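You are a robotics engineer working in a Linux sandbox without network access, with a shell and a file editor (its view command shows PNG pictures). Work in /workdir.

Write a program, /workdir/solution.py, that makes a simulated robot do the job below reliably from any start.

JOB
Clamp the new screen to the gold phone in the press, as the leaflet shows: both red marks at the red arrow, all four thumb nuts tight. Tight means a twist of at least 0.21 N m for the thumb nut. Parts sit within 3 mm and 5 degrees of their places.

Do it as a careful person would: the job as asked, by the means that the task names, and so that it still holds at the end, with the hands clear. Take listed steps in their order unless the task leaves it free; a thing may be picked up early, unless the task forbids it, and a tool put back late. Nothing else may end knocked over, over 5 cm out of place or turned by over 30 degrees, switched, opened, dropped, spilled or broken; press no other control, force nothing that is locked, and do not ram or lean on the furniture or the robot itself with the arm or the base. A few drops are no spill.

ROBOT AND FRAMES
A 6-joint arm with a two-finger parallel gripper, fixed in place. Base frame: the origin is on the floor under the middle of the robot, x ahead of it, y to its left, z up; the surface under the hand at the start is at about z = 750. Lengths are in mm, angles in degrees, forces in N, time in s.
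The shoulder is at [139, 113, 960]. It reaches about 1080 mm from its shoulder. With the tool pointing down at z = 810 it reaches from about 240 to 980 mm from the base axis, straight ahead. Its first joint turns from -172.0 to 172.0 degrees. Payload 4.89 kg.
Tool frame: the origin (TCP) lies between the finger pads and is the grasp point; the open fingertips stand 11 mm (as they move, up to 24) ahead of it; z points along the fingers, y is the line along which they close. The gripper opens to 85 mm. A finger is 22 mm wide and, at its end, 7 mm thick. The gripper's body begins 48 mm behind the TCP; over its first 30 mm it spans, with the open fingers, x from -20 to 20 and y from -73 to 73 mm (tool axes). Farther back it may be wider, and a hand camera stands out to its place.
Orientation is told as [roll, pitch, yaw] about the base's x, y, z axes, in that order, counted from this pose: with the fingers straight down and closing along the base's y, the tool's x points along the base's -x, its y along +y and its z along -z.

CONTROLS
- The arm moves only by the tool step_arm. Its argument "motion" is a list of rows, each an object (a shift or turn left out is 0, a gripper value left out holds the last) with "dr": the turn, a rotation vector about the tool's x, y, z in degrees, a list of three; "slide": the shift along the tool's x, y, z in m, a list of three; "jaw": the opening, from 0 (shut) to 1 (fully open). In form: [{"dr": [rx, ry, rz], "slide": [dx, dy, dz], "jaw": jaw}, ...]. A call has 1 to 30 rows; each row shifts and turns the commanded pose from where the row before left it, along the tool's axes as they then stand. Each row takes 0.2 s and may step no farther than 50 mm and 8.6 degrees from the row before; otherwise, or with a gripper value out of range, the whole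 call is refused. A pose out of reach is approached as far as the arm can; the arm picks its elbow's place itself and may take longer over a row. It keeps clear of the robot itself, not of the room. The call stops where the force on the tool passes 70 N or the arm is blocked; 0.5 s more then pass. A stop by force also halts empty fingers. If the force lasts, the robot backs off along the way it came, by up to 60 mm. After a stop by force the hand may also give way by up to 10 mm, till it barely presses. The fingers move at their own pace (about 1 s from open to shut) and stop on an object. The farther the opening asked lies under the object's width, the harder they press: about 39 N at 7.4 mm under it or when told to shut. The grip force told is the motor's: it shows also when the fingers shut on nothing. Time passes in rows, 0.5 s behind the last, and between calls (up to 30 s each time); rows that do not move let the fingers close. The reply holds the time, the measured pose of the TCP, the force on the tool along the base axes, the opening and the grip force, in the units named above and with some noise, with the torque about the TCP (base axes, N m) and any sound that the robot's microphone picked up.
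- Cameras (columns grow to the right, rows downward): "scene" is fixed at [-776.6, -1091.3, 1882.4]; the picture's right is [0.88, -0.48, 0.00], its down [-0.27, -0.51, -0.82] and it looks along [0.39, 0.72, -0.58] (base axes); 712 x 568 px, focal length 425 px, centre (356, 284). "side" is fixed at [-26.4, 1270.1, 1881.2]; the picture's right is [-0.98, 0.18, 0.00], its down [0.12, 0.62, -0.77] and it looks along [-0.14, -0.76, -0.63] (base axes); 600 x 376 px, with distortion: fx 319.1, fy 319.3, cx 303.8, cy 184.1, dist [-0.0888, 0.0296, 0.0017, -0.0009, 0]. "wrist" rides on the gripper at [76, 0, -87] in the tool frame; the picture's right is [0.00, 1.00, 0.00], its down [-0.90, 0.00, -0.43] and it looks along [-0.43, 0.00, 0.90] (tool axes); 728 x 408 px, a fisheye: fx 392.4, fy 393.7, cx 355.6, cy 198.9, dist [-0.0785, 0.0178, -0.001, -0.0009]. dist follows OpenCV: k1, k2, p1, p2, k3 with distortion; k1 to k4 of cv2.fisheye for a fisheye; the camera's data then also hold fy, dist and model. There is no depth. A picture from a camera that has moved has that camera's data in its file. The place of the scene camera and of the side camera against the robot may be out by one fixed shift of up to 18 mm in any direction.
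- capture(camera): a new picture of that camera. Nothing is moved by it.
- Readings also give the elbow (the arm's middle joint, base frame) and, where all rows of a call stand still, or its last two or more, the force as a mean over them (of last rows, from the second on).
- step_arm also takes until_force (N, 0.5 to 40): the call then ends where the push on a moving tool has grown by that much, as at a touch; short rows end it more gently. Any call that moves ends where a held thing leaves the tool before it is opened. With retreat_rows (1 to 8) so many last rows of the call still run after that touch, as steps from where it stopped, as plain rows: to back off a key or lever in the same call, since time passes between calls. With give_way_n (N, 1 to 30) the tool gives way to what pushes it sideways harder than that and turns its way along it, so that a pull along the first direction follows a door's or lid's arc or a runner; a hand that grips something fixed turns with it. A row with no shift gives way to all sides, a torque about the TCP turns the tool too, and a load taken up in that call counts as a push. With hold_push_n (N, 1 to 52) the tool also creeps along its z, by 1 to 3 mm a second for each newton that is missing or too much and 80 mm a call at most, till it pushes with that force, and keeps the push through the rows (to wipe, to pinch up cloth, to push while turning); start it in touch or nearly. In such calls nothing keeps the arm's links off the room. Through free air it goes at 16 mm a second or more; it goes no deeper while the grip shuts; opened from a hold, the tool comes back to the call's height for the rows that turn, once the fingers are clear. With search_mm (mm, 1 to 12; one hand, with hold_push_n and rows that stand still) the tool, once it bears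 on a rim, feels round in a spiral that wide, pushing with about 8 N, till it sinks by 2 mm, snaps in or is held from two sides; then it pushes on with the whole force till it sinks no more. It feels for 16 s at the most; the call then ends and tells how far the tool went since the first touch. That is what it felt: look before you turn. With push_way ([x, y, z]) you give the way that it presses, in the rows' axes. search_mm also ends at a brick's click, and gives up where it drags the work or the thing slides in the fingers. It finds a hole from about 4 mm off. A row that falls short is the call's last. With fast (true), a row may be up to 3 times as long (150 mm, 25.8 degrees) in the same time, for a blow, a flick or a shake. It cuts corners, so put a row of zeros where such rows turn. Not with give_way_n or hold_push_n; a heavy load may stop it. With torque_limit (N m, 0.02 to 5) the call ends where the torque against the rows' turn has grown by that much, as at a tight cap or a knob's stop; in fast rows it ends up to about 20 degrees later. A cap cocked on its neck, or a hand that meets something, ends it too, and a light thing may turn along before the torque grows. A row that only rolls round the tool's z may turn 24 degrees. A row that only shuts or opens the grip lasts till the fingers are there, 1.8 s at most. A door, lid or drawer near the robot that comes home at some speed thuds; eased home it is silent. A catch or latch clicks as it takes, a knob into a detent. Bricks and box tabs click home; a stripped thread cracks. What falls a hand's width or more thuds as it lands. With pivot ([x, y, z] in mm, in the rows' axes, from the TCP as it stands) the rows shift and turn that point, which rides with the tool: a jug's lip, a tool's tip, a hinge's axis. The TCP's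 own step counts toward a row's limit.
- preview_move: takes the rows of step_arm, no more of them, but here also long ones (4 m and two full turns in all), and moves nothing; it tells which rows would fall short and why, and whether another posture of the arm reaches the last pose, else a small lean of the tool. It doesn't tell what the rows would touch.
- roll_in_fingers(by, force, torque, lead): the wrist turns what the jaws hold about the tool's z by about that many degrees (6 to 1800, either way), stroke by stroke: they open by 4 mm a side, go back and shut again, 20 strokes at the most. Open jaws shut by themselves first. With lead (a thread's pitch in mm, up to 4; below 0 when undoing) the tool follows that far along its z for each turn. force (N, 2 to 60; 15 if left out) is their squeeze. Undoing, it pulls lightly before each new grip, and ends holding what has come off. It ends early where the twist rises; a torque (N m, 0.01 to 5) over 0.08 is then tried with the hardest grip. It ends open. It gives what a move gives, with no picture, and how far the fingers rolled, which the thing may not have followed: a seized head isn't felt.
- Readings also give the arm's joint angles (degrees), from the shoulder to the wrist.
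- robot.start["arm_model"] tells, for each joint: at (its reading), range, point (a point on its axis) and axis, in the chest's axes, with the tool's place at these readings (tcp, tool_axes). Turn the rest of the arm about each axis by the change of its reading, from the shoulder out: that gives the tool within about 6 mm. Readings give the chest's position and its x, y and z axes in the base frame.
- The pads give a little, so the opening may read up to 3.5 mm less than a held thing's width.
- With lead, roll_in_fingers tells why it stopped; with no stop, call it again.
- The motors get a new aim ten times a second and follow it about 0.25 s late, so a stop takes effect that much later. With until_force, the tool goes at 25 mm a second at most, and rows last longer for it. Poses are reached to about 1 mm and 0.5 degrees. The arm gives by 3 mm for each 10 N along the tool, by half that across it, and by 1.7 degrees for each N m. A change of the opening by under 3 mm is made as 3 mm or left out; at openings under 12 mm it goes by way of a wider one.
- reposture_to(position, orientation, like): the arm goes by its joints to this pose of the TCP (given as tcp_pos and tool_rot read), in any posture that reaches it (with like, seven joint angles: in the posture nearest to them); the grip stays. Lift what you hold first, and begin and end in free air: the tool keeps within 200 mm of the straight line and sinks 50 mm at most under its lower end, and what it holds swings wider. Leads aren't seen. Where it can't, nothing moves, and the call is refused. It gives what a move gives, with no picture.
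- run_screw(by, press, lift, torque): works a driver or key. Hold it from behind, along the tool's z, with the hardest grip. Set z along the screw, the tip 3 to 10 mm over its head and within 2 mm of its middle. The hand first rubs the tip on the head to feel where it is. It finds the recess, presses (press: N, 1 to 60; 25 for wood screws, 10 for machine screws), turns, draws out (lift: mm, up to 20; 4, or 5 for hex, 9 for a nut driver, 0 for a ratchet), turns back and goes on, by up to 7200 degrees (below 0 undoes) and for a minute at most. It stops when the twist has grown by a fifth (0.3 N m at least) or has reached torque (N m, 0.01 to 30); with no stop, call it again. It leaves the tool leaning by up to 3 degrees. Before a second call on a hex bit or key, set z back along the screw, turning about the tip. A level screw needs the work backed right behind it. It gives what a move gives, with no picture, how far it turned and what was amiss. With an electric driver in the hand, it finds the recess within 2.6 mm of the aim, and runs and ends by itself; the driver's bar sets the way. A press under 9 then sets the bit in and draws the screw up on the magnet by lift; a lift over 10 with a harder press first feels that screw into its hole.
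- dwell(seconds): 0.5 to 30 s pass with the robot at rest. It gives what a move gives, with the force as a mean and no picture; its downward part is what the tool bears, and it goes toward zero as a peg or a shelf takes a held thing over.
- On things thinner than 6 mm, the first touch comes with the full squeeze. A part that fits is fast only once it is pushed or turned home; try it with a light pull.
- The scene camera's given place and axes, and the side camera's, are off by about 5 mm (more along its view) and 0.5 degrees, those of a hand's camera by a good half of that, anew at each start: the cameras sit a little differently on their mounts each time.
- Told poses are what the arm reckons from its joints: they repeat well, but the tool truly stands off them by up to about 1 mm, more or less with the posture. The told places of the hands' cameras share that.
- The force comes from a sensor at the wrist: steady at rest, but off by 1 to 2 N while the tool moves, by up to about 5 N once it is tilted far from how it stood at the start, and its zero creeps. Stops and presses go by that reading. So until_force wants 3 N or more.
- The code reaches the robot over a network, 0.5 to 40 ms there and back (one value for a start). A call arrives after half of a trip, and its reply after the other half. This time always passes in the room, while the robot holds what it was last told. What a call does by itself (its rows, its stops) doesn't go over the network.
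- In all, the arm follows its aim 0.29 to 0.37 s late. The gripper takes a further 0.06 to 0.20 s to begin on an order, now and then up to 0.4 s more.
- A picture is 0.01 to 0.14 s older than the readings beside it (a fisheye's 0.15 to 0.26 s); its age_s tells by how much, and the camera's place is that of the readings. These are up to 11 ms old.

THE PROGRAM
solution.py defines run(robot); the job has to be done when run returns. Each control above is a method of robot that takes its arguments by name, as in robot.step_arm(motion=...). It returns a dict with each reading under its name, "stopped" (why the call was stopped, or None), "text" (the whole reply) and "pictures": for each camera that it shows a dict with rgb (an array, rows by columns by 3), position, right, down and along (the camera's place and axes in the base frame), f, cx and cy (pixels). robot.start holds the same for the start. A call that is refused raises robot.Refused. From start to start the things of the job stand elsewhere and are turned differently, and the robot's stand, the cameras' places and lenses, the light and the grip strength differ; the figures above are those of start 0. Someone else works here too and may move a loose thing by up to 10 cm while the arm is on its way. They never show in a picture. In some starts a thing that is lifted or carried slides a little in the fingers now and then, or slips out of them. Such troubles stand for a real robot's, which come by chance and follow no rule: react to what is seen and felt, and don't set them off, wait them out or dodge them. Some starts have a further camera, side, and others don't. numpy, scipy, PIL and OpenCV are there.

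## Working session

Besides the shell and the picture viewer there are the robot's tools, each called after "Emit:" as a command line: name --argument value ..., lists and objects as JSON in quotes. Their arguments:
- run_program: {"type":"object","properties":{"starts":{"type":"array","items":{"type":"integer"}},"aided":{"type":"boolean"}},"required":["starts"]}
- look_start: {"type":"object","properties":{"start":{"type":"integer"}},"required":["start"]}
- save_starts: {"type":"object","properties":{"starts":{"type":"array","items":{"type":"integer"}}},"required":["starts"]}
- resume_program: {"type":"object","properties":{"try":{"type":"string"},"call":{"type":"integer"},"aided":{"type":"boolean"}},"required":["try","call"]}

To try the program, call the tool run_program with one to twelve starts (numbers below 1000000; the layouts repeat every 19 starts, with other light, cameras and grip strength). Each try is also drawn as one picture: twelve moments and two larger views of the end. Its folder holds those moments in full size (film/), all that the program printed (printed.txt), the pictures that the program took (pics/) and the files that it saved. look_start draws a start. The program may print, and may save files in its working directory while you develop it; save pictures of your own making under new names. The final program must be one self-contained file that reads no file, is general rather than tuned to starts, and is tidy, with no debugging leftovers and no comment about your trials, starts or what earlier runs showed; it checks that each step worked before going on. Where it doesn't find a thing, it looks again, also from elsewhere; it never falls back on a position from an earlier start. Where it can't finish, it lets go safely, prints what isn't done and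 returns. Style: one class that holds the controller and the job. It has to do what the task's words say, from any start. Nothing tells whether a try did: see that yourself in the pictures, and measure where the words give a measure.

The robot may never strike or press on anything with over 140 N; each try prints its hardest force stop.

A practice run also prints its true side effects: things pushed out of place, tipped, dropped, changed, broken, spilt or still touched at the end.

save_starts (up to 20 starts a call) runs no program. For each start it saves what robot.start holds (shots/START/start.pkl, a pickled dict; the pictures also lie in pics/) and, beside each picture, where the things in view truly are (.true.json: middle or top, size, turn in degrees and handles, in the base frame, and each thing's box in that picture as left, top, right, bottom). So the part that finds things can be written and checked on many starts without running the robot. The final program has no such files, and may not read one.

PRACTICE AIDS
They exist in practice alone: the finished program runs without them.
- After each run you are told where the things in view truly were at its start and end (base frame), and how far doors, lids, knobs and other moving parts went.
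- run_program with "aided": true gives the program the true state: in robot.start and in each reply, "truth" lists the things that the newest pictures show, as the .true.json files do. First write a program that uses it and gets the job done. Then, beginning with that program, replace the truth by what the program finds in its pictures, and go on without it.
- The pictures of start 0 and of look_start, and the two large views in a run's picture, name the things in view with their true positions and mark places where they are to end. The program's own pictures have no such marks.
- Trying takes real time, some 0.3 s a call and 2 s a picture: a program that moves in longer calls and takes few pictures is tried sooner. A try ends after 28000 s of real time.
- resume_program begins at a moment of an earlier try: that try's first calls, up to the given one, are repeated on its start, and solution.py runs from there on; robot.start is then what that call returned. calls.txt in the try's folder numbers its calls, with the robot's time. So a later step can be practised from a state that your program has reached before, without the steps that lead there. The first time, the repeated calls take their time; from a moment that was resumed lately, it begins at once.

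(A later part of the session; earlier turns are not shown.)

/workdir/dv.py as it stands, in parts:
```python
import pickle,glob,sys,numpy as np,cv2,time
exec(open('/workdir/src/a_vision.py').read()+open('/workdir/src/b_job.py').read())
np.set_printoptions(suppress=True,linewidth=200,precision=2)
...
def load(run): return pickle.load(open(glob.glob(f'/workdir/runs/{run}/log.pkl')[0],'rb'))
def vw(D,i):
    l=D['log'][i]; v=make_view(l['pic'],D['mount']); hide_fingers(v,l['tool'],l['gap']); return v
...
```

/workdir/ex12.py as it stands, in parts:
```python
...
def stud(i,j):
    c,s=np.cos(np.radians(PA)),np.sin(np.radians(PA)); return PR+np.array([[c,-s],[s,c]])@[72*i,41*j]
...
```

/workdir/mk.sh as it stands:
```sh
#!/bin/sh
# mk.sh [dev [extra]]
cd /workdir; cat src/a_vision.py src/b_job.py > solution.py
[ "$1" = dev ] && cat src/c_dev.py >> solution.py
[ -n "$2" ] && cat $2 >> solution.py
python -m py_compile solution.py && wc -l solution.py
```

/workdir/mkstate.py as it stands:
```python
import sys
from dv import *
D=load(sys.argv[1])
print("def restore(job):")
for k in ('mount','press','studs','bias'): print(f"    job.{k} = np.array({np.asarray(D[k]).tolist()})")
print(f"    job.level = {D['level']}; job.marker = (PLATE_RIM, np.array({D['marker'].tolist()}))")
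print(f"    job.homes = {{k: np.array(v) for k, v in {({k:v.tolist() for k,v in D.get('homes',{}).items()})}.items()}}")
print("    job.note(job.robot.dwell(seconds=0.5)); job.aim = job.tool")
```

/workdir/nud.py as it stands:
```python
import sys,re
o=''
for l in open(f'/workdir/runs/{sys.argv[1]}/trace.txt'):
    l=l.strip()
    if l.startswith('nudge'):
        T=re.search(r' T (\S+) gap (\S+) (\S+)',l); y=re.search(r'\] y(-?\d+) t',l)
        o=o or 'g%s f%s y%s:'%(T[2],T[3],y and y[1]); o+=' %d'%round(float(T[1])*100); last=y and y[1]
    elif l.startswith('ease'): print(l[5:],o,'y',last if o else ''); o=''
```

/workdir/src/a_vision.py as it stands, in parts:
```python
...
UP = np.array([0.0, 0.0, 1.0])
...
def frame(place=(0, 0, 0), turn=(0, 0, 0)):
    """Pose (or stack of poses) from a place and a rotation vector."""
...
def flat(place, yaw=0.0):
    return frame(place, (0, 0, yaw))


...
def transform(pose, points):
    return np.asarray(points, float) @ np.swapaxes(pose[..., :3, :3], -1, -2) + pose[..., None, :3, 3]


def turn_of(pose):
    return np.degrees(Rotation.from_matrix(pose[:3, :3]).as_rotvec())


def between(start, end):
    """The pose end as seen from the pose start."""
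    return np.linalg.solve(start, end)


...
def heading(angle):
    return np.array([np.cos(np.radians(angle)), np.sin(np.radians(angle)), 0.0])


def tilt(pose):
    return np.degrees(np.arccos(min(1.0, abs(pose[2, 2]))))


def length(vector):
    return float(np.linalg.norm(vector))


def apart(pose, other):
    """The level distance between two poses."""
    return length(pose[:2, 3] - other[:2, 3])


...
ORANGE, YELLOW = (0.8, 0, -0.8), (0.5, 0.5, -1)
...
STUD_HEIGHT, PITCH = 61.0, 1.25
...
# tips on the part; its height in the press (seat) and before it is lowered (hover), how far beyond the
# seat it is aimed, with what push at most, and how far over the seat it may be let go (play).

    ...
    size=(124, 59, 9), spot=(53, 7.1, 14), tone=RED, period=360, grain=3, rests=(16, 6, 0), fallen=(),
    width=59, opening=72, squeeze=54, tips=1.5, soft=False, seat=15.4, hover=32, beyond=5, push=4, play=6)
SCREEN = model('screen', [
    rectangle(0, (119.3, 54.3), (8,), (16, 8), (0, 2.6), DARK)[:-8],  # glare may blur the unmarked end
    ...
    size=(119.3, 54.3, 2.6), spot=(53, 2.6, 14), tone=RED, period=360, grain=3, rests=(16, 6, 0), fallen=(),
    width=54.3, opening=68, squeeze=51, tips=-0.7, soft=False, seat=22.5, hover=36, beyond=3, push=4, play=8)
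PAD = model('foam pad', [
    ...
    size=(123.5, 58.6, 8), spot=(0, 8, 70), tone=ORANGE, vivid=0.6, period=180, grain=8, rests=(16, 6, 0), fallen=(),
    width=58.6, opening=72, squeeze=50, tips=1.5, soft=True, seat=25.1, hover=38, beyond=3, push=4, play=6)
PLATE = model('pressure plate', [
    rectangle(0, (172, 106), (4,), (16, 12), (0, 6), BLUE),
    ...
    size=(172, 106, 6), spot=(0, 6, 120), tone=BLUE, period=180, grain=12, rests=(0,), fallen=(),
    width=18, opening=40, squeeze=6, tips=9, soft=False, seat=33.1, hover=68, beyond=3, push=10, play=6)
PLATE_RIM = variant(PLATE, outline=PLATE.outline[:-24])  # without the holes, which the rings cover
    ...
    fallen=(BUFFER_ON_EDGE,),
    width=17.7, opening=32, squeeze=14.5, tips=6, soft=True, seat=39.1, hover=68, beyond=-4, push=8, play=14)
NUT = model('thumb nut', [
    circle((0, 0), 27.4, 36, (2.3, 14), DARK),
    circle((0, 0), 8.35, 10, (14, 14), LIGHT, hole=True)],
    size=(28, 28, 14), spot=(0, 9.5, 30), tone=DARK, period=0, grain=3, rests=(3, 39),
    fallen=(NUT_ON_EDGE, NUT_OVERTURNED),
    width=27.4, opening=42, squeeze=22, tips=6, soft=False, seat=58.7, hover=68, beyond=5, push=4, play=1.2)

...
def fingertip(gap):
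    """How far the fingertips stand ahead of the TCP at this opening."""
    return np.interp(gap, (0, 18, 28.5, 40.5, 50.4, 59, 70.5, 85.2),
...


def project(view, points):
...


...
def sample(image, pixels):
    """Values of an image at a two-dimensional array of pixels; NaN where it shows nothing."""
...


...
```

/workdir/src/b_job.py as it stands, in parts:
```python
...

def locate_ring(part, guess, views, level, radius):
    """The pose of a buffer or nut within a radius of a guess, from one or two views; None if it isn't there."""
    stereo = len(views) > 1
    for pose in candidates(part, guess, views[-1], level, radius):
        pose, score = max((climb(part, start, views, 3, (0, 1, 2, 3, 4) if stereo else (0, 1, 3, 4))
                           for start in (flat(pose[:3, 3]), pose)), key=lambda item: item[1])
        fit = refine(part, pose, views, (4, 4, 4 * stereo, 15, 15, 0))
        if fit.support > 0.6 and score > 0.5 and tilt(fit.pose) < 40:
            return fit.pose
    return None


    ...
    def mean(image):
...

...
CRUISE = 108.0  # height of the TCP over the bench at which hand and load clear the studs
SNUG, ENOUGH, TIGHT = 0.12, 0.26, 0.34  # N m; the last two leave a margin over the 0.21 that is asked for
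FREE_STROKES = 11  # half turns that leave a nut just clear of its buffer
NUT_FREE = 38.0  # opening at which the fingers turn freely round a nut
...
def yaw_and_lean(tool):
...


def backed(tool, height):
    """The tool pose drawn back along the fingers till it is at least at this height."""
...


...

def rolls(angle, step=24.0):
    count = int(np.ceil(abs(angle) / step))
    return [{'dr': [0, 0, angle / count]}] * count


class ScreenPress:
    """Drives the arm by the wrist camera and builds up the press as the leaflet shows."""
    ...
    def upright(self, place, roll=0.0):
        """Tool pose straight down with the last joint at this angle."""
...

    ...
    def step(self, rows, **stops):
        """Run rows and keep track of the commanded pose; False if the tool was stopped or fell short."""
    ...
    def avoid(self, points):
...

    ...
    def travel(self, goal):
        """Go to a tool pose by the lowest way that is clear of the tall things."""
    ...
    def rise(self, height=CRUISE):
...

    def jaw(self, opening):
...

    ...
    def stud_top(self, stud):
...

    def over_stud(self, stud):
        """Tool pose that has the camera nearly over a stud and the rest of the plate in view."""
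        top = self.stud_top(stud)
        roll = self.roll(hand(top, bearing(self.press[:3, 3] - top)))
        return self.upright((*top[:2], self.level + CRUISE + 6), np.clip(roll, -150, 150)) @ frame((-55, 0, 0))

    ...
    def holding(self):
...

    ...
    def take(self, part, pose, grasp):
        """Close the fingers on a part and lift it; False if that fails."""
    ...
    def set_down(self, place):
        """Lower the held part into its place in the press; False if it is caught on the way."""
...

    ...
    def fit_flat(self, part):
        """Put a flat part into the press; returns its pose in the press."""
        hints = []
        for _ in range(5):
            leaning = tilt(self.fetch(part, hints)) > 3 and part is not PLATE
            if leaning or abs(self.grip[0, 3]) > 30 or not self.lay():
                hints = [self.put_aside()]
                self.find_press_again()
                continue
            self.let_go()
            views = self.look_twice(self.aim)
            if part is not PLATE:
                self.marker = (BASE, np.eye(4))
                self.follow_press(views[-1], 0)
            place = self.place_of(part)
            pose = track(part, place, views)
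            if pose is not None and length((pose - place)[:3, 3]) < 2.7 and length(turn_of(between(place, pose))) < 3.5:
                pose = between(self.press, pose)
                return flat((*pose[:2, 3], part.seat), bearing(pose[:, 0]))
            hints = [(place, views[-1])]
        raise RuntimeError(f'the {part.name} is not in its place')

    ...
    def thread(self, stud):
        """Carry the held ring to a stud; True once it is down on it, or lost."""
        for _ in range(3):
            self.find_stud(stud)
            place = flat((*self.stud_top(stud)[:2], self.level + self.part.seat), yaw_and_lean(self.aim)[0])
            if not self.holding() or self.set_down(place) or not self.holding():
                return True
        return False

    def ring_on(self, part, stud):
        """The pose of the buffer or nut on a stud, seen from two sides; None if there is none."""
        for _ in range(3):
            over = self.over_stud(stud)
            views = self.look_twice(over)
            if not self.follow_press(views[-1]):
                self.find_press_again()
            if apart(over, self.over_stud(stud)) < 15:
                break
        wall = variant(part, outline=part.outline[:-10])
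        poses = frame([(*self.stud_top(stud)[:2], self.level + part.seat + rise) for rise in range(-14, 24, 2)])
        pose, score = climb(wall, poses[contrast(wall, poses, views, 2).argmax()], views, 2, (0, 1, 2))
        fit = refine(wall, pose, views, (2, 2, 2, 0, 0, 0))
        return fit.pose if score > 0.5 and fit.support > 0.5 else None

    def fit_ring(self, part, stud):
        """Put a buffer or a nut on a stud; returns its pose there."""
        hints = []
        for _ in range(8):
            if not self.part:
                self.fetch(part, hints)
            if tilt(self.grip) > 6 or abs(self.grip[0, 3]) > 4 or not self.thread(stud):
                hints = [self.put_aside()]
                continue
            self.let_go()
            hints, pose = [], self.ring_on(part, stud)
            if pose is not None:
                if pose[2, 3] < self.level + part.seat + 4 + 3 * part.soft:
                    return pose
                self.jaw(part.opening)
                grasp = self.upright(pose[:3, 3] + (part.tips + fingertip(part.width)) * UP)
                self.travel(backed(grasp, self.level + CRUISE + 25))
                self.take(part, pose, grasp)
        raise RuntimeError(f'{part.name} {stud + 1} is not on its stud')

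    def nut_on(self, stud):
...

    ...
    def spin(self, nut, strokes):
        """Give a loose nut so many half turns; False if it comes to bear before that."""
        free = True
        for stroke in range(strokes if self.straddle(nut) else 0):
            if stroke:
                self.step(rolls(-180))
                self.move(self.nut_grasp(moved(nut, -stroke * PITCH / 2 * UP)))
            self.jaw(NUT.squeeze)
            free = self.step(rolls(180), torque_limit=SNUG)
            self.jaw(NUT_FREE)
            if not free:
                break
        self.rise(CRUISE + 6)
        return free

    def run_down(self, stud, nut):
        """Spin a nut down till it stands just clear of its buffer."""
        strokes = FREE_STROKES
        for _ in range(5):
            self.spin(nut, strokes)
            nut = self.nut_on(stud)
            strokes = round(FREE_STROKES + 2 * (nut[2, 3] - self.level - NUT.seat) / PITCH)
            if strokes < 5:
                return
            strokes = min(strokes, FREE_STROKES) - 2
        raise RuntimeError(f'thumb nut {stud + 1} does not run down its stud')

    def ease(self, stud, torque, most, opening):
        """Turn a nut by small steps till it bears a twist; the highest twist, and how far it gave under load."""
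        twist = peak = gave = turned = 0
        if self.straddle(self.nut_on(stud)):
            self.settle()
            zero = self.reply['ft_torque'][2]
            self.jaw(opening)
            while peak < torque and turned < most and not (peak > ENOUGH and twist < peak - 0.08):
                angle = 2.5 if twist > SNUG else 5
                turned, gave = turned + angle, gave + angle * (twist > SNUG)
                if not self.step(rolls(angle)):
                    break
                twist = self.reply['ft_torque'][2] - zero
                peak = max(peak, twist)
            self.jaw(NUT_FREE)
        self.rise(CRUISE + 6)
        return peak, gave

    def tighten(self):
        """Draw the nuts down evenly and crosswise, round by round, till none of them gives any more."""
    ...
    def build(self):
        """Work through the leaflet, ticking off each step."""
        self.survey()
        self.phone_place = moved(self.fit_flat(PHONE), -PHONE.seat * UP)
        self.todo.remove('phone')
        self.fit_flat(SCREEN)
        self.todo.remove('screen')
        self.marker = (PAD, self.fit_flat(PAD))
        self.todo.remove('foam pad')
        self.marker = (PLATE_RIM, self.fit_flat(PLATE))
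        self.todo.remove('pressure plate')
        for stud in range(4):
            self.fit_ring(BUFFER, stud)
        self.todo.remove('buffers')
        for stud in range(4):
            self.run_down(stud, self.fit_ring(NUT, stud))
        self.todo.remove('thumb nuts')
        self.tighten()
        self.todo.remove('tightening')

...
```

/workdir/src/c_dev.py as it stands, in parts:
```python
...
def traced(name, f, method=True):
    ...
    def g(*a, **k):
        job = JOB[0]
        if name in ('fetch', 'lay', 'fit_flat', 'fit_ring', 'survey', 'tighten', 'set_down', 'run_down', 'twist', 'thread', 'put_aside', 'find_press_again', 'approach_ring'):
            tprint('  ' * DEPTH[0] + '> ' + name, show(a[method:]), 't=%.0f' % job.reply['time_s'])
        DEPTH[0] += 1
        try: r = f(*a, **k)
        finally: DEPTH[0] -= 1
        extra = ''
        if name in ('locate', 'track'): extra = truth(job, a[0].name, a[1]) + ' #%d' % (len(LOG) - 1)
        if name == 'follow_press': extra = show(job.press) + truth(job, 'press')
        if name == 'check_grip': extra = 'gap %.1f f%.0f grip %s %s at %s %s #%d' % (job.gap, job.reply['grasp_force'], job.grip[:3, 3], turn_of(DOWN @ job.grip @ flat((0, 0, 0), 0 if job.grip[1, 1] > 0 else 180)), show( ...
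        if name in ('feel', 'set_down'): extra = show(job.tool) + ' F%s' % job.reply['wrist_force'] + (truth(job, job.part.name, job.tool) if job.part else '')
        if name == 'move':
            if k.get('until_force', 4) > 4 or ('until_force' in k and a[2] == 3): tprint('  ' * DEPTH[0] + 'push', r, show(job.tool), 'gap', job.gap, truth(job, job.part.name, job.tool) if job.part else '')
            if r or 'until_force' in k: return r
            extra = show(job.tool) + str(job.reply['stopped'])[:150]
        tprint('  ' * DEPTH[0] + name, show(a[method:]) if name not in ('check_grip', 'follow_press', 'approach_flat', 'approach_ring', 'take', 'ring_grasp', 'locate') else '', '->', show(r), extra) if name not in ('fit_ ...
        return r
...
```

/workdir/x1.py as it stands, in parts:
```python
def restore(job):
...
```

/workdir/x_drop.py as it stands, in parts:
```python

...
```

```bash
cd /workdir && cat > t24.py <<'E'
import re,glob,numpy as np
R={'buffer':[],'thumb nut':[]}
for f in sorted(glob.glob('runs/0[34]*/trace.txt')):
    last=None
    for l in open(f):
        m=re.match(r'\s*> set_down \(P<(\S+) (\S+) (\S+)',l)
        if m: last=np.array([float(x) for x in m.groups()])
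        m=re.match(r'\s*ring_on \((buffer|thumb nut) (\d)\) -> P<(\S+) (\S+) (\S+)',l)
        if m and last is not None:
            p=np.array([float(x) for x in m.groups()[2:]]); d=p-last; R[m[1]].append((np.hypot(*d[:2]),d[2]))
            if np.hypot(*d[:2])>1.5 or (d[2]>2 and m[1]!='buffer'): print(f,m[1],m[2],d.round(1))
            last=None
for k,v in R.items():
    v=np.array(v); print(k,len(v),np.percentile(v,[0,5,50,95,99,100],axis=0).round(1).T)
E
python t24.py; python nud.py 044_start39 | tail -22 | cut -c1-260
```

```text
runs/030_start14/trace.txt thumb nut 0 [-2.9 -2.4  4.6]
runs/033_start10/trace.txt thumb nut 0 [-0.7 -0.3  2.1]
runs/033_start21/trace.txt thumb nut 2 [-2.   0.2  2.1]
runs/033_start35/trace.txt thumb nut 1 [ 0.6 -2.2  1.3]
runs/033_start35/trace.txt thumb nut 3 [-0.5 -0.2  2.3]
runs/044_start38/trace.txt thumb nut 2 [-3.8  0.   2.5]
buffer 93 [[ 0.1  0.1  0.5  1.   1.1  1.4]
 [-1.  -0.7  0.2  9.6 10.4 11.1]]
thumb nut 74 [[  0.    0.1   0.4   1.4   3.8   3.8]
 [-10.5  -0.2   1.    2.1   3.1   4.6]]
(2 0.34 180 21) -> (0.37 12.50) g26.5 f18.4 y-161: 2 13 23 26 26 32 36 40 y -177
(3 0.34 180 21) -> (0.34 15.00) g28.0 f19.6 y5: 17 17 13 8 2 22 27 31 35 39 y -3
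(0 0.34 180 21) -> (0.43 2.50) g26.0 f17.9 y-60: 22 47 y -60
(1 0.34 180 21) -> (0.35 2.50) g27.6 f18.9 y93: 11 7 1 34 38 y 91
(2 0.34 180 21) -> (0.34 22.50) g28.0 f19.5 y-177: 21 18 14 11 3 16 37 35 31 33 31 30 26 y -178
(3 0.34 180 21) -> (0.34 10.00) g27.6 f19.5 y-4: 25 24 22 20 16 15 8 -2 40 y -4
(0 0.34 180 20) -> (0.46 2.50) g26.0 f18.3 y-60: 24 47 y -60
(1 0.34 180 20) -> (0.29 15.00) g27.6 f19.1 y91: 15 11 5 15 34 32 32 31 27 27 20 y 88
(2 0.34 180 20) -> (0.31 20.00) g28.0 f20.0 y-178: 20 15 13 11 1 25 36 35 32 31 33 30 27 y -180
(3 0.34 180 20) -> (0.34 30.00) g27.6 f20.4 y-4: 26 24 24 23 18 16 13 8 0 34 34 37 31 29 33 27 y -6
(0 0.34 180 0) -> (0.39 2.50) g26.0 f20.1 y-60: 22 43 y -60
(1 0.34 180 0) -> (0.42 2.50) g28.0 f19.4 y88: 20 13 11 5 11 44 y 86
(2 0.34 180 0) -> (0.38 7.50) g28.0 f20.3 y-180: 21 19 9 6 7 -1 32 42 y 179
(3 0.34 180 0) -> (0.33 12.50) g27.6 f20.2 y-6: 28 25 21 18 13 11 7 2 13 37 22 y -7
(0 0.34 180 0) -> (0.42 2.50) g26.0 f19.6 y-60: 24 47 y -60
(1 0.34 180 0) -> (0.39 5.00) g28.0 f19.8 y86: 18 14 11 8 2 36 42 y 84
(2 0.34 180 0) -> (0.45 12.50) g28.0 f19.5 y178: 25 17 19 15 15 12 7 -1 46 y 178
(3 0.34 180 0) -> (0.37 20.00) g27.6 f19.6 y-8: 26 29 25 23 21 22 17 14 8 0 24 40 y -8
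(0 0.34 180 0) -> (0.37 2.50) g26.0 f19.3 y-60: 22 39 y -60
(1 0.34 180 0) -> (0.34 5.00) g28.0 f19.9 y84: 22 17 13 9 4 -1 38 y 84
(2 0.34 180 0) -> (0.36 12.50) g28.0 f20.1 y178: 27 18 19 17 12 7 4 22 40 y 178
(3 0.34 180 0) -> (0.36 20.00) g27.6 f20.1 y-8: 27 24 26 25 21 17 14 11 3 -2 19 38 y -9
```

```bash
cd /workdir && for s in 39 40 42 43; do echo == $s; python nud.py 044_start$s | grep "0.34 180" | head -8 | cut -c1-220; done
```

```text
== 39
(0 0.34 180 21) -> (0.35 2.50) g26.0 f18.1 y-60: 21 39 y -60
(1 0.34 180 21) -> (0.37 15.00) g26.0 f18.5 y106: 26 22 26 33 29 38 42 y 93
(2 0.34 180 21) -> (0.37 12.50) g26.5 f18.4 y-161: 2 13 23 26 26 32 36 40 y -177
(3 0.34 180 21) -> (0.34 15.00) g28.0 f19.6 y5: 17 17 13 8 2 22 27 31 35 39 y -3
(0 0.34 180 21) -> (0.43 2.50) g26.0 f17.9 y-60: 22 47 y -60
(1 0.34 180 21) -> (0.35 2.50) g27.6 f18.9 y93: 11 7 1 34 38 y 91
(2 0.34 180 21) -> (0.34 22.50) g28.0 f19.5 y-177: 21 18 14 11 3 16 37 35 31 33 31 30 26 y -178
(3 0.34 180 21) -> (0.34 10.00) g27.6 f19.5 y-4: 25 24 22 20 16 15 8 -2 40 y -4
== 40
(0 0.34 180 21) -> (0.30 20.00) g26.0 f17.4 y-134: 8 10 20 21 27 26 31 24 25 25 11 y -150
(1 0.34 180 21) -> (0.29 22.50) g26.0 f18.5 y-98: 17 26 22 26 29 28 27 28 22 20 y -108
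(2 0.34 180 21) -> (0.24 65.00) g27.5 f17.9 y-55: 4 -6 -8 11 26 22 25 24 18 19 17 16 9 13 11 0 -6 -15 15 23 21 20 22 20 15 13 15 7 3 -3 -6 -12 24 22 21 21 19 16 16 17 13 8 3 -3 -8 -12 22 25 21 y -76
(3 0.34 180 21) -> (0.30 30.00) g27.5 f18.8 y46: 12 15 15 14 10 6 2 -2 -5 18 18 29 31 27 28 29 25 25 21 y 33
(0 0.34 180 21) -> (0.31 10.00) g27.5 f18.2 y-150: 5 0 -3 -1 32 29 29 24 23 y -153
(1 0.34 180 21) -> (0.27 20.00) g26.9 f17.0 y-108: 0 -5 28 24 26 24 21 23 20 21 15 y -111
(2 0.34 180 21) -> (0.24 50.00) g27.3 f19.6 y-76: 22 22 10 12 7 1 -3 -10 6 26 24 20 19 17 16 12 8 2 -3 -10 12 24 20 20 19 16 16 15 8 3 -1 -8 3 27 20 21 24 18 15 10 5 -2 -5 -15 26 25 y -77
(3 0.34 180 21) -> (0.32 17.50) g26.0 f18.2 y33: 31 33 30 29 25 25 25 18 y 32
== 42
(0 0.34 180 21) -> (0.34 17.50) g26.0 f16.9 y29: 24 35 35 32 30 29 27 26 y 29
(1 0.34 180 21) -> (0.38 2.50) g26.0 f17.7 y104: 33 39 y 102
(2 0.34 180 21) -> (0.35 2.50) g26.0 f17.3 y-65: 34 36 y -67
(3 0.34 180 21) -> (0.37 15.00) g28.1 f18.8 y-52: 20 19 15 14 11 7 0 11 29 29 37 y -60
(0 0.34 180 21) -> (0.33 17.50) g26.0 f17.2 y29: 20 35 35 33 32 29 28 24 y 29
(1 0.34 180 21) -> (0.35 2.50) g26.0 f17.6 y102: 18 36 y 102
(2 0.34 180 21) -> (0.34 20.00) g26.0 f17.0 y-67: 17 33 35 32 30 29 29 27 18 y -69
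(3 0.34 180 21) -> (0.29 12.50) g27.1 f19.6 y-60: 30 27 23 24 23 18 y -61
== 43
(0 0.34 180 21) -> (0.34 15.00) g27.7 f16.7 y-83: 10 7 -6 20 23 25 29 27 32 33 y -99
(1 0.34 180 21) -> (0.38 10.00) g27.0 f16.2 y-105: 5 10 25 26 32 27 38 y -118
(2 0.34 180 21) -> (0.35 12.50) g27.7 f17.9 y58: 12 11 5 4 20 25 29 31 34 y 46
(3 0.34 180 21) -> (0.34 7.50) g25.5 f17.4 y-60: 28 30 31 34 y -67
(0 0.34 180 21) -> (0.27 12.50) g27.7 f18.3 y-99: 26 25 22 20 19 17 y -100
(1 0.34 180 21) -> (0.37 7.50) g28.1 f18.1 y-118: 21 18 15 11 5 3 37 y -120
(2 0.34 180 21) -> (0.37 20.00) g28.1 f18.9 y46: 26 24 21 21 18 14 13 11 2 30 38 y 44
(3 0.34 180 21) -> (0.42 2.50) g27.0 f16.2 y-67: 7 8 28 43 y -71
```

```bash
cd /workdir && python crop.py 6 28 4 044_start41:126,127:743,-431,762 && cat crop.py && sed -n '/> fit_ring (thumb nut 3/,$p' runs/044_start41/trace.txt | grep -v "WATCH\|refine\|stroke" | cut -c1-200 | head -50
```

```text
# crop.py cols half scale run:id:x,y,z ... 
import sys
from dv import *
cols,h,sc=int(sys.argv[1]),int(sys.argv[2]),float(sys.argv[3]); ims=[]; C={}
for a in sys.argv[4:]:
    r,ids,p=a.split(':'); D=C.setdefault(r,None) or load(r); C[r]=D
    for i in map(int,ids.split(',')):
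        v=vw(D,i); u=project(v,np.array(eval(p),float)); im=cv2.getRectSubPix(raw(D,i),(2*h,2*h),tuple(map(float,u)))
        im=cv2.resize(((im/255.)**.7*255).astype(np.uint8),None,fx=sc,fy=sc,interpolation=cv2.INTER_CUBIC); cv2.putText(im,f"{r[-2:]} {i}",(3,14),0,.5,(255,0,255),1); ims.append(im)
mont(ims,cols)
> fit_ring (thumb nut 3) t=945
  > fetch (thumb nut ()) t=945
    sightings (thumb nut) -> () 
    sightings (thumb nut) -> ((P<739.7 -431.5 752.5 y0.0 t0.0> view123)) 
    > approach_ring (thumb nut P<739.7 -431.5 752.5 y0.0 t0.0> view123) t=991
      ring_grasp  -> T<739.7 -431.5 782.0 y-60.0 t0.0> 
      locate  -> P<739.6 -431.1 752.6 y-0.1 t7.6>  #126
      locate  -> P<742.9 -431.5 745.8 y-0.6 t7.7>  #127
    approach_ring  -> (P<742.9 -431.5 745.8 y0.0 t0.0> view126 T<742.9 -431.5 775.3 y-60.0 t0.0>) 
      feel (T<742.9 -431.5 775.3 y-60.0 t0.0>) -> True T<743.3 -431.6 775.0 y-60.0 t0.1> F[-0.1, 0.1, -0.1]
      check_grip  -> True gap 27.6 f16 grip [-1.09  0.45 29.88] [ 0.    0.12 -0.  ] at P<744.2 -432.2 827.3 y-60.0 t0.3> TRUE[[743.0, -431.0] z[832.0, 847.0] y-144 t180] #128
    take  -> True 
  > thread (3) t=1010
      check_grip  -> True gap 27.6 f16 grip [-1.09  0.45 29.88] [ 0.    0.12 -0.  ] at P<641.6 -332.0 833.9 y-27.7 t0.2> TRUE[[640.0, -332.0] z[839.0, 854.0] y-111 t180] #129
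        track (pressure plate P<664.5 -345.0 782.6 y1.8 t0.0> (view129)) -> P<664.8 -345.3 782.2 y1.3 t0.1> TRUE[[664.0, -345.0] z[783.0, 811.0] y1 t0] #129
      follow_press  -> True P<664.9 -345.2 749.5 y1.8 t0.0>TRUE[[665.0, -345.0] z[750.0, 811.0] y1 t0]
    find_stud (3) -> None 
    > set_down (P<592.2 -305.9 808.2 y-27.8 t0.0>) t=1015
      check_grip  -> True gap 27.6 f16 grip [-1.09  0.45 29.88] [ 0.    0.12 -0.  ] at P<592.4 -306.4 817.7 y-27.7 t0.2> TRUE[[591.0, -306.0] z[822.0, 838.0] y-111 t180] #130
      push True T<591.4 -305.8 833.4 y-28.1 t0.4> gap 27.6 TRUE[[591.0, -306.0] z[808.0, 824.0] y-112 t180]
    set_down (P<592.2 -305.9 808.2 y-27.8 t0.0>) -> True T<591.4 -305.8 833.4 y-28.1 t0.4> F[0.8, -1.0, -0.6]TRUE[[591.0, -306.0] z[808.0, 824.0] y-112 t180]
  thread (3) -> True 
      track (pressure plate P<664.5 -345.0 782.6 y1.8 t0.0> (view132)) -> P<664.7 -345.2 782.5 y1.3 t0.1> TRUE[[664.0, -345.0] z[783.0, 812.0] y1 t0] #132
    follow_press  -> True P<664.9 -345.2 749.5 y1.8 t0.0>TRUE[[665.0, -345.0] z[750.0, 811.0] y1 t0]
  ring_on (thumb nut 3) -> P<592.2 -305.6 797.7 y0.0 t0.0> 
> run_down (3 P<592.2 -305.6 797.7 y0.0 t0.0>) t=1027
    feel (T<592.2 -305.6 826.3 y47.5 t0.0>) -> True T<591.8 -305.9 826.3 y47.4 t0.1> F[0.1, -0.5, -0.2]
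  spin (P<592.2 -305.6 797.7 y0.0 t0.0> 11) -> True 
      track (pressure plate P<664.5 -345.0 782.6 y1.8 t0.0> (view134)) -> P<665.0 -345.1 782.5 y1.2 t0.1> TRUE[[664.0, -345.0] z[783.0, 811.0] y1 t0] #134
    follow_press  -> True P<664.9 -345.2 749.5 y1.8 t0.0>TRUE[[665.0, -345.0] z[750.0, 811.0] y1 t0]
  ring_on (thumb nut 3) -> P<591.7 -306.1 797.8 y0.0 t0.0> 
run_down (3 P<592.2 -305.6 797.7 y0.0 t0.0>) -> None 
> tighten () t=1127
        track (pressure plate P<664.5 -345.0 782.6 y1.8 t0.0> (view136)) -> P<663.9 -345.6 782.3 y1.1 t0.2> TRUE[[664.0, -345.0] z[783.0, 811.0] y1 t0] #136
      follow_press  -> True P<664.9 -345.2 749.5 y1.8 t0.0>TRUE[[665.0, -345.0] z[750.0, 811.0] y1 t0]
    ring_on (thumb nut 0) -> P<735.7 -303.6 802.1 y0.0 t0.0> 
    feel (T<735.7 -303.6 830.7 y55.4 t0.0>) -> True T<735.8 -304.2 829.8 y55.2 t0.1> F[0.0, -0.5, -0.2]
    nudge T<735.4 -304.0 830.0 y50.4 t0.1> F [-0.1, -0.3, -0.3] T 0.04 gap 26.1 18.4  TRUE[[736.0, -303.0] z[802.0, 817.0] y-18 t0] 
    nudge T<735.3 -303.9 830.0 y45.1 t0.1> F [-0.5, 0.0, -0.3] T 0.03 gap 26.1 18.0  TRUE[[736.0, -303.0] z[802.0, 817.0] y-23 t0] 
    nudge T<735.3 -303.9 829.9 y40.2 t0.1> F [-5.4, 0.7, 0.4] T 0.02 gap 26.1 18.0  TRUE[[736.0, -303.0] z[802.0, 817.0] y-28 t0] 
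    nudge T<735.3 -303.8 829.9 y35.4 t0.1> F [-2.2, 1.7, 0.5] T 0.03 gap 26.1 18.2  TRUE[[736.0, -303.0] z[802.0, 817.0] y-33 t0] 
    nudge T<735.1 -303.6 829.9 y30.2 t0.1> F [-2.6, 2.0, 0.5] T 0.04 gap 26.1 18.3  TRUE[[736.0, -303.0] z[802.0, 817.0] y-38 t0] 
    nudge T<735.1 -303.5 829.9 y25.3 t0.2> F [-4.9, 1.1, 0.6] T 0.04 gap 26.1 17.9  TRUE[[736.0, -303.0] z[802.0, 817.0] y-43 t0] 
    nudge T<735.1 -303.4 829.8 y20.2 t0.2> F [-2.1, 2.0, 0.6] T 0.04 gap 26.1 18.3  TRUE[[736.0, -303.0] z[802.0, 817.0] y-48 t0] 
    nudge T<735.1 -303.4 829.8 y15.3 t0.2> F [-2.2, 2.2, 0.2] T 0.02 gap 26.1 18.4  TRUE[[736.0, -303.0] z[802.0, 817.0] y-53 t0] 
    nudge T<735.1 -303.3 829.8 y10.1 t0.3> F [-2.8, 2.2, 0.3] T 0.03 gap 26.1 18.3  TRUE[[736.0, -303.0] z[802.0, 817.0] y-58 t0] 
    nudge T<735.1 -303.2 829.8 y5.1 t0.3> F [-2.2, 1.9, 0.8] T 0.03 gap 26.1 18.8  TRUE[[736.0, -303.0] z[802.0, 817.0] y-63 t0] 
    nudge T<735.0 -303.2 829.8 y0.4 t0.2> F [-2.5, 1.7, 0.0] T 0.04 gap 26.1 18.2  TRUE[[736.0, -303.0] z[802.0, 817.0] y-68 t0] 
    nudge T<735.0 -303.1 829.7 y-4.6 t0.2> F [-1.6, 2.5, 0.3] T 0.03 gap 26.1 18.3  TRUE[[736.0, -303.0] z[802.0, 817.0] y-73 t0] 
    nudge T<735.3 -302.9 829.7 y-9.9 t0.1> F [-2.2, 2.1, 0.3] T 0.02 gap 26.1 18.3  TRUE[[736.0, -303.0] z[802.0, 817.0] y-78 t0] 
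```

View /workdir/v/a.png

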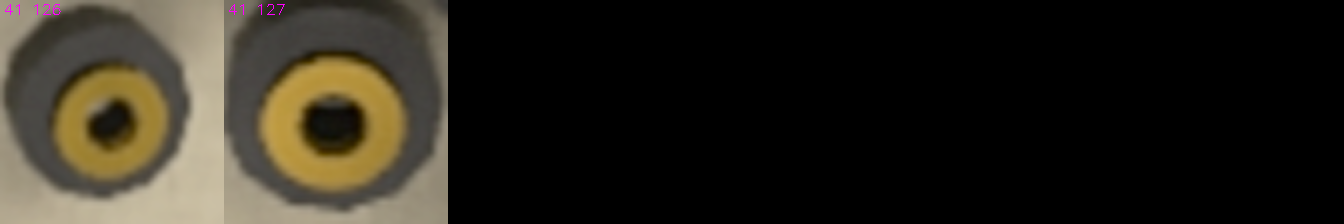

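```bash
cd /workdir && cp src/a_vision.py src/a_vision_v5.py && cp src/b_job.py src/b_job_v5.py && python - <<'E'
p='src/b_job.py'; s=open(p).read()
def rep(a,b):
    global s
    assert s.count(a)==1,(s.count(a),a); s=s.replace(a,b)
rep('''def locate_ring(part, guess, views, level, radius):
    """The pose of a buffer or nut within a radius of a guess, from one or two views; None if it isn't there."""
''','''def collar_up(pose, view):
    """Whether a nut shows its brass collar on top, as it does when it lies upside down."""
    rings = [[radius * heading(angle) + NUT.size[2] * UP for angle in range(0, 360, 15)] for radius in (6.2, 11.5)]
    inner, outer = np.nan_to_num(sample(view.log, project(view, transform(pose, rings))) @ ORANGE).mean(1)
    return inner > outer + 0.2


def locate_ring(part, guess, views, level, radius):
    """The pose of an upright ring within a radius of a guess, from one or two views; None if it isn't there."""
''')
rep('''        if fit.support > 0.6 and score > 0.5 and tilt(fit.pose) < 40:
            return fit.pose
''','''        if fit.support > 0.6 and score > 0.5 and tilt(fit.pose) < 40:
            return None if part is NUT and collar_up(fit.pose, views[-1]) else fit.pose
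''')
rep('''            if pose is not None and length((pose - place)[:3, 3]) < 2.7 and length(turn_of(between(place, pose))) < 3.5:
''','''            if pose is not None and seated(part, pose, place) and length(turn_of(between(place, pose))) < 3.5:
''')
rep('''def rolls(angle, step=24.0):
''','''def seated(part, pose, place):
    """Whether a part at this pose is in the middle of its place and down on it."""
    return apart(pose, place) < 2.5 and pose[2, 3] < place[2, 3] + part.slack


def rolls(angle, step=24.0):
''')
rep('''    def over_stud(self, stud):
''','''    def place_on(self, part, stud):
        """Where a buffer or a nut is let go on a stud."""
        return flat((*self.stud_top(stud)[:2], self.level + part.seat), yaw_and_lean(self.aim)[0])

    def over_stud(self, stud):
''')
rep('''            place = flat((*self.stud_top(stud)[:2], self.level + self.part.seat), yaw_and_lean(self.aim)[0])
            if not self.holding() or self.set_down(place) or not self.holding():
''','''            if not self.holding() or self.set_down(self.place_on(self.part, stud)) or not self.holding():
''')
rep('''        poses = frame([(*self.stud_top(stud)[:2], self.level + part.seat + rise) for rise in range(-14, 24, 2)])
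''','''        poses = frame(self.place_on(part, stud)[:3, 3] + np.arange(-14, 24, 2)[:, None] * UP)
''')
rep('''    def fit_ring(self, part, stud):
        """Put a buffer or a nut on a stud; returns its pose there."""
        hints = []
        for _ in range(8):
''','''    def check_ring(self, part, stud):
        """The pose of the ring on a stud; None if there is none, or if it is perched there and is taken up again."""
        pose = self.ring_on(part, stud)
        place = self.place_on(part, stud)
        if pose is None or seated(part, pose, place) or pose[2, 3] < place[2, 3] - 2:
            return pose
        self.jaw(part.opening)
        grasp = self.upright(pose[:3, 3] + (part.tips + fingertip(part.width)) * UP)
        self.travel(backed(grasp, self.level + CRUISE + 25))
        self.take(part, pose, grasp)
        return None

    def fit_ring(self, part, stud):
        """Put a buffer or a nut on a stud; returns its pose there."""
        hints = []
        for _ in range(8):
''')
rep('''            hints, pose = [], self.ring_on(part, stud)
            if pose is not None:
                if pose[2, 3] < self.level + part.seat + 4 + 3 * part.soft:
                    return pose
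                self.jaw(part.opening)
                grasp = self.upright(pose[:3, 3] + (part.tips + fingertip(part.width)) * UP)
                self.travel(backed(grasp, self.level + CRUISE + 25))
                self.take(part, pose, grasp)
''','''            hints, pose = [], self.check_ring(part, stud)
            if pose is not None:
                return pose
''')
rep('''        """Give a loose nut so many half turns; False if it comes to bear before that."""
        free = True
''','''        """Give a loose nut so many half turns, unless it comes to bear or leaves the fingers."""
''')
rep('''            free = self.step(rolls(180), torque_limit=SNUG)
            self.jaw(NUT_FREE)
            if not free:
                break
        self.rise(CRUISE + 6)
        return free

    def run_down(self, stud, nut):
        """Spin a nut down till it stands just clear of its buffer."""
        strokes = FREE_STROKES
        for _ in range(5):
            self.spin(nut, strokes)
            nut = self.nut_on(stud)
            strokes = round(FREE_STROKES + 2 * (nut[2, 3] - self.level - NUT.seat) / PITCH)
            if strokes < 5:
                return
            strokes = min(strokes, FREE_STROKES) - 2
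''','''            free = self.step(rolls(180), torque_limit=SNUG) and self.gap > NUT.squeeze + 2
            self.jaw(NUT_FREE)
            if not free:
                break
        self.rise(CRUISE + 6)

    def fit_nut(self, stud):
        """Put a nut on a stud and spin it down till it stands just clear of its buffer."""
        nut = None
        for _ in range(7):
            if nut is None:
                nut, strokes = self.fit_ring(NUT, stud), FREE_STROKES
            self.spin(nut, strokes)
            nut = self.check_ring(NUT, stud)
            if nut is not None:
                strokes = round(FREE_STROKES + 2 * (nut[2, 3] - self.level - NUT.seat) / PITCH)
                if strokes < 5:
                    return
                strokes = min(strokes, FREE_STROKES) - 2
''')
rep('''            self.run_down(stud, self.fit_ring(NUT, stud))
''','''            self.fit_nut(stud)
''')
rep('''                turned, gave = turned + angle, gave + angle * (twist > SNUG)
''','''                turned += angle
                if peak < ENOUGH:
                    gave = (gave + angle) * (twist > SNUG)
''')
rep('''the highest twist, and how far it gave under load."""''','''the highest twist, and how far it gave on the way."""''')
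open(p,'w').write(s)
p='src/a_vision.py'; s=open(p).read()
rep('''# seat it is aimed, with what push at most, and how far over the seat it may be let go (play).''','''# seat it is aimed, with what push at most, how far over the seat it may be let go (play), and how far
# over it it may then appear to lie (slack).''')
rep("soft=False, seat=15.4, hover=32, beyond=5, push=4, play=6)","soft=False,\n    seat=15.4, hover=32, beyond=5, push=4, play=6, slack=3.3)")
rep("soft=False, seat=22.5, hover=36, beyond=3, push=4, play=8)","soft=False,\n    seat=22.5, hover=36, beyond=3, push=4, play=8, slack=3.3)")
rep("soft=True, seat=25.1, hover=38, beyond=3, push=4, play=6)","soft=True,\n    seat=25.1, hover=38, beyond=3, push=4, play=6, slack=4.3)")
rep("soft=False, seat=33.1, hover=68, beyond=3, push=10, play=6)","soft=False,\n    seat=33.1, hover=68, beyond=3, push=10, play=6, slack=3.3)")
rep("soft=True, seat=39.1, hover=68, beyond=-4, push=8, play=14)","soft=True,\n    seat=39.1, hover=68, beyond=-4, push=8, play=14, slack=7)")
rep("soft=False, seat=58.7, hover=68, beyond=5, push=4, play=1.2)","soft=False,\n    seat=58.7, hover=68, beyond=5, push=4, play=1.2, slack=4)")
open(p,'w').write(s)
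E
sed -i "s/'run_down'/'fit_nut'/g" src/c_dev.py; sed -i 's/ScreenPress.run_down = .*/ScreenPress.fit_nut = lambda self, stud: self.spin(self.fit_ring(NUT, stud), 2)/' x_drop.py
cat > t25.py <<'E'
# collar test on all located nuts
from dv import *
import re
V=[]
for d in sorted(glob.glob('runs/044_*')+glob.glob('runs/033_*')):
    D=load(d[5:]); nut=False
    for l in open(d+'/trace.txt'):
        if '> fit_ring' in l: nut='thumb' in l
        m=re.match(r'\s*locate  -> P<(\S+) (\S+) (\S+) .*#(\d+)',l)
        if m and nut:
            pose=flat([float(x) for x in m.groups()[:3]]); view=vw(D,int(m[4]))
            rings = [[radius * heading(angle) + NUT.size[2] * UP for angle in range(0, 360, 15)] for radius in (6.2, 11.5)]
            inner, outer = np.nan_to_num(sample(view.log, project(view, transform(pose, rings))) @ ORANGE).mean(1)
            V.append(inner-outer)
            if inner-outer>0.08: print(d,m[4],inner,outer,collar_up(pose,view),l.strip()[:140])
print(len(V),np.percentile(V,[0,5,50,95]))
E
python t25.py
```

```text
runs/033_start13 136 0.7623037894566854 0.10818028450012207 True locate  -> P<551.1 -366.9 752.9 y-0.4 t14.4> TRUE[[552.0, -372.0] z[750.0, 765.0] y-137 t180] #136
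runs/033_start13 138 0.8406630277633665 0.13810874621073402 True locate  -> P<549.3 -369.3 753.1 y-3.0 t12.5> TRUE[[552.0, -372.0] z[750.0, 765.0] y-137 t180] #138
runs/033_start13 139 0.9600447734196981 0.02455957730611166 True locate  -> P<551.8 -371.8 746.3 y-3.5 t2.0> TRUE[[552.0, -372.0] z[750.0, 765.0] y-137 t180] #139
runs/033_start13 142 0.9396222273508706 0.11718780199686683 True locate  -> P<611.5 -436.2 749.3 y-0.2 t7.7> TRUE[[613.0, -437.0] z[750.0, 765.0] y-67 t180] #142
runs/033_start13 143 0.9526696920394899 0.10425425370534262 True locate  -> P<613.2 -435.9 746.1 y-0.4 t6.6> TRUE[[613.0, -437.0] z[750.0, 765.0] y-67 t180] #143
runs/044_start41 126 1.0126337846120197 0.15514813264211022 True locate  -> P<739.6 -431.1 752.6 y-0.1 t7.6>  #126
runs/044_start41 127 1.0123723109563192 0.1764386177062988 True locate  -> P<742.9 -431.5 745.8 y-0.6 t7.7>  #127
runs/044_start45 149 -0.03559652964274088 -0.17848512331644698 False locate  -> P<640.1 -247.2 782.2 y-2.5 t1.0> TRUE[[641.0, -247.0] z[783.0, 811.0] y178 t0] #149
171 [-0.16 -0.02 -0.    0.01]
```

```bash
cd /workdir && ./ev.sh 033_start13 "fit_ring .thumb nut 2" | cut -c1-300; grep -v "WATCH\|refine\|stroke\|nudge" runs/033_start13/trace.txt | sed -n '/#136/,$p' | cut -c1-170 | grep "take\|check_grip\|ring_on\|set_down\|ease\|put_aside" | head -24; cat runs/033_start13/printed.txt; grep -n "" runs/044_start41/calls.txt | awk '{print}' | grep -n " 94[3-9]\." | head
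```

```text
fit_ring (thumb nut 2) t=843: s2 take MOVE!T<601.3 -444.2 860.6 y-107.8>stopped in row 9: the held thing left the tool FPA on0 s1 take aside MOVE!T<620.8 -430.3 858.1 y-86.9 t14.4>stopped in row 11: the held thing left th take search down 
fit_ring (thumb nut 3) t=1087: s0 s2 take aside take MOVE!T<612.2 -290.1 864.4 y-34.8>stopped in row 6: the held thing left the tool; on0 s1 appr0 #150 
  fallen None [[559, -341] z[802, 817] y-25 t0] #152 s1 take down 
tighten  t=1392

      check_grip  -> True gap 25.6 f25 grip [-1.34  0.   30.45] [  0.  -14.9   0. ] at P<544.0 -391.8 828.1 y-110.0 t0.1> TRUE[[544.0, -392.0] z[832.0, 847.0] y-132 t180]
    take  -> True 
  > put_aside () t=1154
  put_aside () -> (P<613.2 -436.4 749.0 y-0.2 t0.0> view141) 
      check_grip  -> True gap 26.0 f25 grip [-0.82  0.48 30.18] [0.   0.52 0.  ] at P<614.2 -436.0 827.2 y-50.5 t0.2> TRUE[[613.0, -436.0] z[831.0, 846.0] y-73 t180] #144
    take  -> True 
      check_grip  -> False gap 22.4 f0 grip [-0.82  0.48 30.18] [0.   0.52 0.  ] at P<613.1 -290.2 834.2 y-34.9 t0.7> TRUE[[559.0, -341.0] z[802.0, 817.0] y-25 t0] #145
  ring_on (thumb nut 3) -> None 
      check_grip  -> True gap 27.6 f33 grip [-0.74  0.44 28.7 ] [-0.   -0.68 -0.  ] at P<751.3 -214.8 829.0 y9.9 t0.5> TRUE[[750.0, -216.0] z[830.0, 845.0] y155 t0] #163
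    take  -> True 
      check_grip  -> True gap 27.6 f34 grip [-0.74  0.44 28.7 ] [-0.   -0.68 -0.  ] at P<613.0 -290.4 833.9 y-34.3 t0.8> TRUE[[612.0, -290.0] z[834.0, 850.0] y111 t0] #16
    > set_down (P<566.3 -258.5 808.4 y-34.5 t0.0>) t=1270
      check_grip  -> True gap 27.6 f34 grip [-0.74  0.44 28.7 ] [-0.   -0.68 -0.  ] at P<567.3 -258.2 817.8 y-34.8 t0.0> TRUE[[566.0, -258.0] z[818.0, 833.0] y111 t0] #16
    set_down (P<566.3 -258.5 808.4 y-34.5 t0.0>) -> True T<566.7 -259.3 837.0 y-34.8 t0.6> F[-0.4, 0.7, 1.4]TRUE[[566.0, -259.0] z[809.0, 824.0] y112 t0]
  ring_on (thumb nut 3) -> P<566.6 -258.6 809.1 y0.0 t0.0> 
  ring_on (thumb nut 3) -> P<566.8 -258.2 802.2 y0.0 t0.0> 
    ring_on (thumb nut 0) -> P<709.9 -271.4 802.4 y0.0 t0.0> 
  ease (0 0.12 90 22) -> (0.05 0) 
    ring_on (thumb nut 1) -> P<559.4 -339.4 802.3 y0.0 t0.0> 
  ease (1 0.12 90 22) -> (0.05 0) 
    ring_on (thumb nut 2) -> P<702.4 -352.9 802.6 y0.0 t0.0> 
  ease (2 0.12 90 22) -> (0.04 0) 
    ring_on (thumb nut 3) -> P<566.8 -258.0 802.5 y0.0 t0.0> 
  ease (3 0.12 90 22) -> (0.05 0) 
END t=1982 real=2297 cpu=126
694:694:694 944.0 s step_arm
695:695:695 945.0 s dwell
696:696:696 945.0 s capture
```

```bash
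cd /workdir && (python mkstate.py 044_start41; python - <<'E'
from dv import *
D=load('044_start41')
print("    job.avoid(np.array(%s))" % D['cloud'].round().tolist())
print('''
def build(self):
    restore(self); self.fit_nut(3); self.tighten()
ScreenPress.build = build
''')
E
) > x_res.py; ./mk.sh dev x_res.py
```

```text
1458 solution.py
```

Emit:
resume_program --try "044_start41" --call 695 --aided true

```text
start 41: the program ran to its end; ended at 1807 s after 717 calls; force stops 0; side effects: none; picture: runs/045_start41/film.png
truly, at the start (base frame, mm): press base middle [665.0, -345.0, 781.0], turned -88.0 degrees; gold phone body middle [539.0, -193.0, 770.0], turned -83.0 degrees; new screen middle [528.0, -104.0, 767.0], turned -83.0 degrees; orange foam pad middle [658.0, -133.0, 770.0], turned 7.0 degrees; blue pressure plate middle [626.0, -490.0, 764.0], turned -86.0 degrees; yellow buffer middle [542.0, -329.0, 756.0], turned 175.0 degrees; yellow buffer middle [437.0, -395.0, 756.0], turned 167.0 degrees; yellow buffer middle [624.0, -615.0, 762.0], turned 28.0 degrees; yellow buffer middle [468.0, -358.0, 756.0], turned -177.0 degrees; thumb nut middle [338.0, -599.0, 757.0], turned 152.0 degrees; thumb nut middle [452.0, -555.0, 757.0], turned 180.0 degrees; thumb nut middle [680.0, -654.0, 763.0], turned -90.0 degrees; thumb nut middle [720.0, -582.0, 763.0], turned -122.0 degrees
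truly, at the end (base frame, mm): press base middle [665.0, -345.0, 781.0], turned -89.0 degrees; gold phone body middle [665.0, -345.0, 770.0], turned -89.0 degrees; new screen middle [665.0, -344.0, 774.0], turned -89.0 degrees; orange foam pad middle [665.0, -346.0, 779.0], turned 91.0 degrees; blue pressure plate middle [664.0, -345.0, 797.0], turned -89.0 degrees; yellow buffer middle [592.0, -305.0, 795.0], turned 145.0 degrees; yellow buffer middle [736.0, -304.0, 795.0], turned 76.0 degrees; yellow buffer middle [738.0, -384.0, 795.0], turned -108.0 degrees; yellow buffer middle [593.0, -387.0, 795.0], turned -79.0 degrees; thumb nut middle [736.0, -303.0, 809.0], turned 20.0 degrees; thumb nut middle [594.0, -387.0, 809.0], turned -88.0 degrees; thumb nut middle [592.0, -305.0, 809.0], turned 54.0 degrees; thumb nut middle [737.0, -385.0, 809.0], turned 22.0 degrees; ribbed plywood board middle [580.0, -142.0, 758.0], turned -83.0 degrees; press leaflet middle [882.0, -476.0, 883.0], turned -87.0 degrees; plywood peg board middle [651.0, -627.0, 755.0], turned -90.0 degrees
Not done: phone, screen, foam pad, pressure plate, buffers, thumb nuts, tightening.
END t=1807 real=1070 cpu=14
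```

```bash
cd /workdir && ./ev.sh 045_start41 fit_ring; python nud.py 045_start41 | grep "0.34 180" | cut -c1-200; ls runs/045_start41 runs/045_start41/film
```

```text
fit_ring (thumb nut 3) t=946: s0 s2 appr0 #8 
  fallen umb nut P<739.2 -431.4 752.5 y0.0>) -> (T<743.  #10 take aside appr0 #13 
  fallen umb nut P<625.9 -490.4 749.3 y-176.6>) -> (P<6 [[625, -492] z[745, 781] y61 t90] #15 take aside take down 
tighten  t=1194

(0 0.34 180 21) -> (0.29 0) g27.3 f15.3 y110: 3 -13 29 29 27 26 23 24 20 y 110
(1 0.34 180 21) -> (0.33 2.50) g26.1 f15.8 y16: 23 26 29 32 28 27 23 y 8
(2 0.34 180 21) -> (0.29 0.00) g27.3 f16.1 y123: 17 18 22 21 20 17 15 12 12 10 6 0 -5 25 28 25 28 22 25 15 y 113
(3 0.34 180 21) -> (0.31 10.00) g26.1 f15.3 y155: 11 21 22 22 29 27 27 18 y 145
(0 0.34 180 21) -> (0.27 0) g26.7 f15.0 y110: 0 -7 25 24 25 20 21 17 18 15 y 110
(1 0.34 180 21) -> (0.32 0) g26.7 f15.1 y8: 1 -4 28 30 27 30 25 26 18 y 2
(2 0.34 180 21) -> (0.31 2.50) g26.1 f14.8 y113: 10 29 25 25 23 22 13 y 112
(3 0.34 180 21) -> (0.29 2.50) g27.3 f15.6 y145: 4 -2 14 27 27 27 24 21 3 y 144
runs/045_start41:
calls.txt
film
film.png
log.pkl
pics
printed.txt
solution.py
trace.txt

runs/045_start41/film:
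00_0s.png
01_48s.png
02_119s.png
03_172s.png
04_272s.png
05_437s.png
06_668s.png
07_870s.png
08_1073s.png
09_1253s.png
10_1541s.png
11_1807s.png
```

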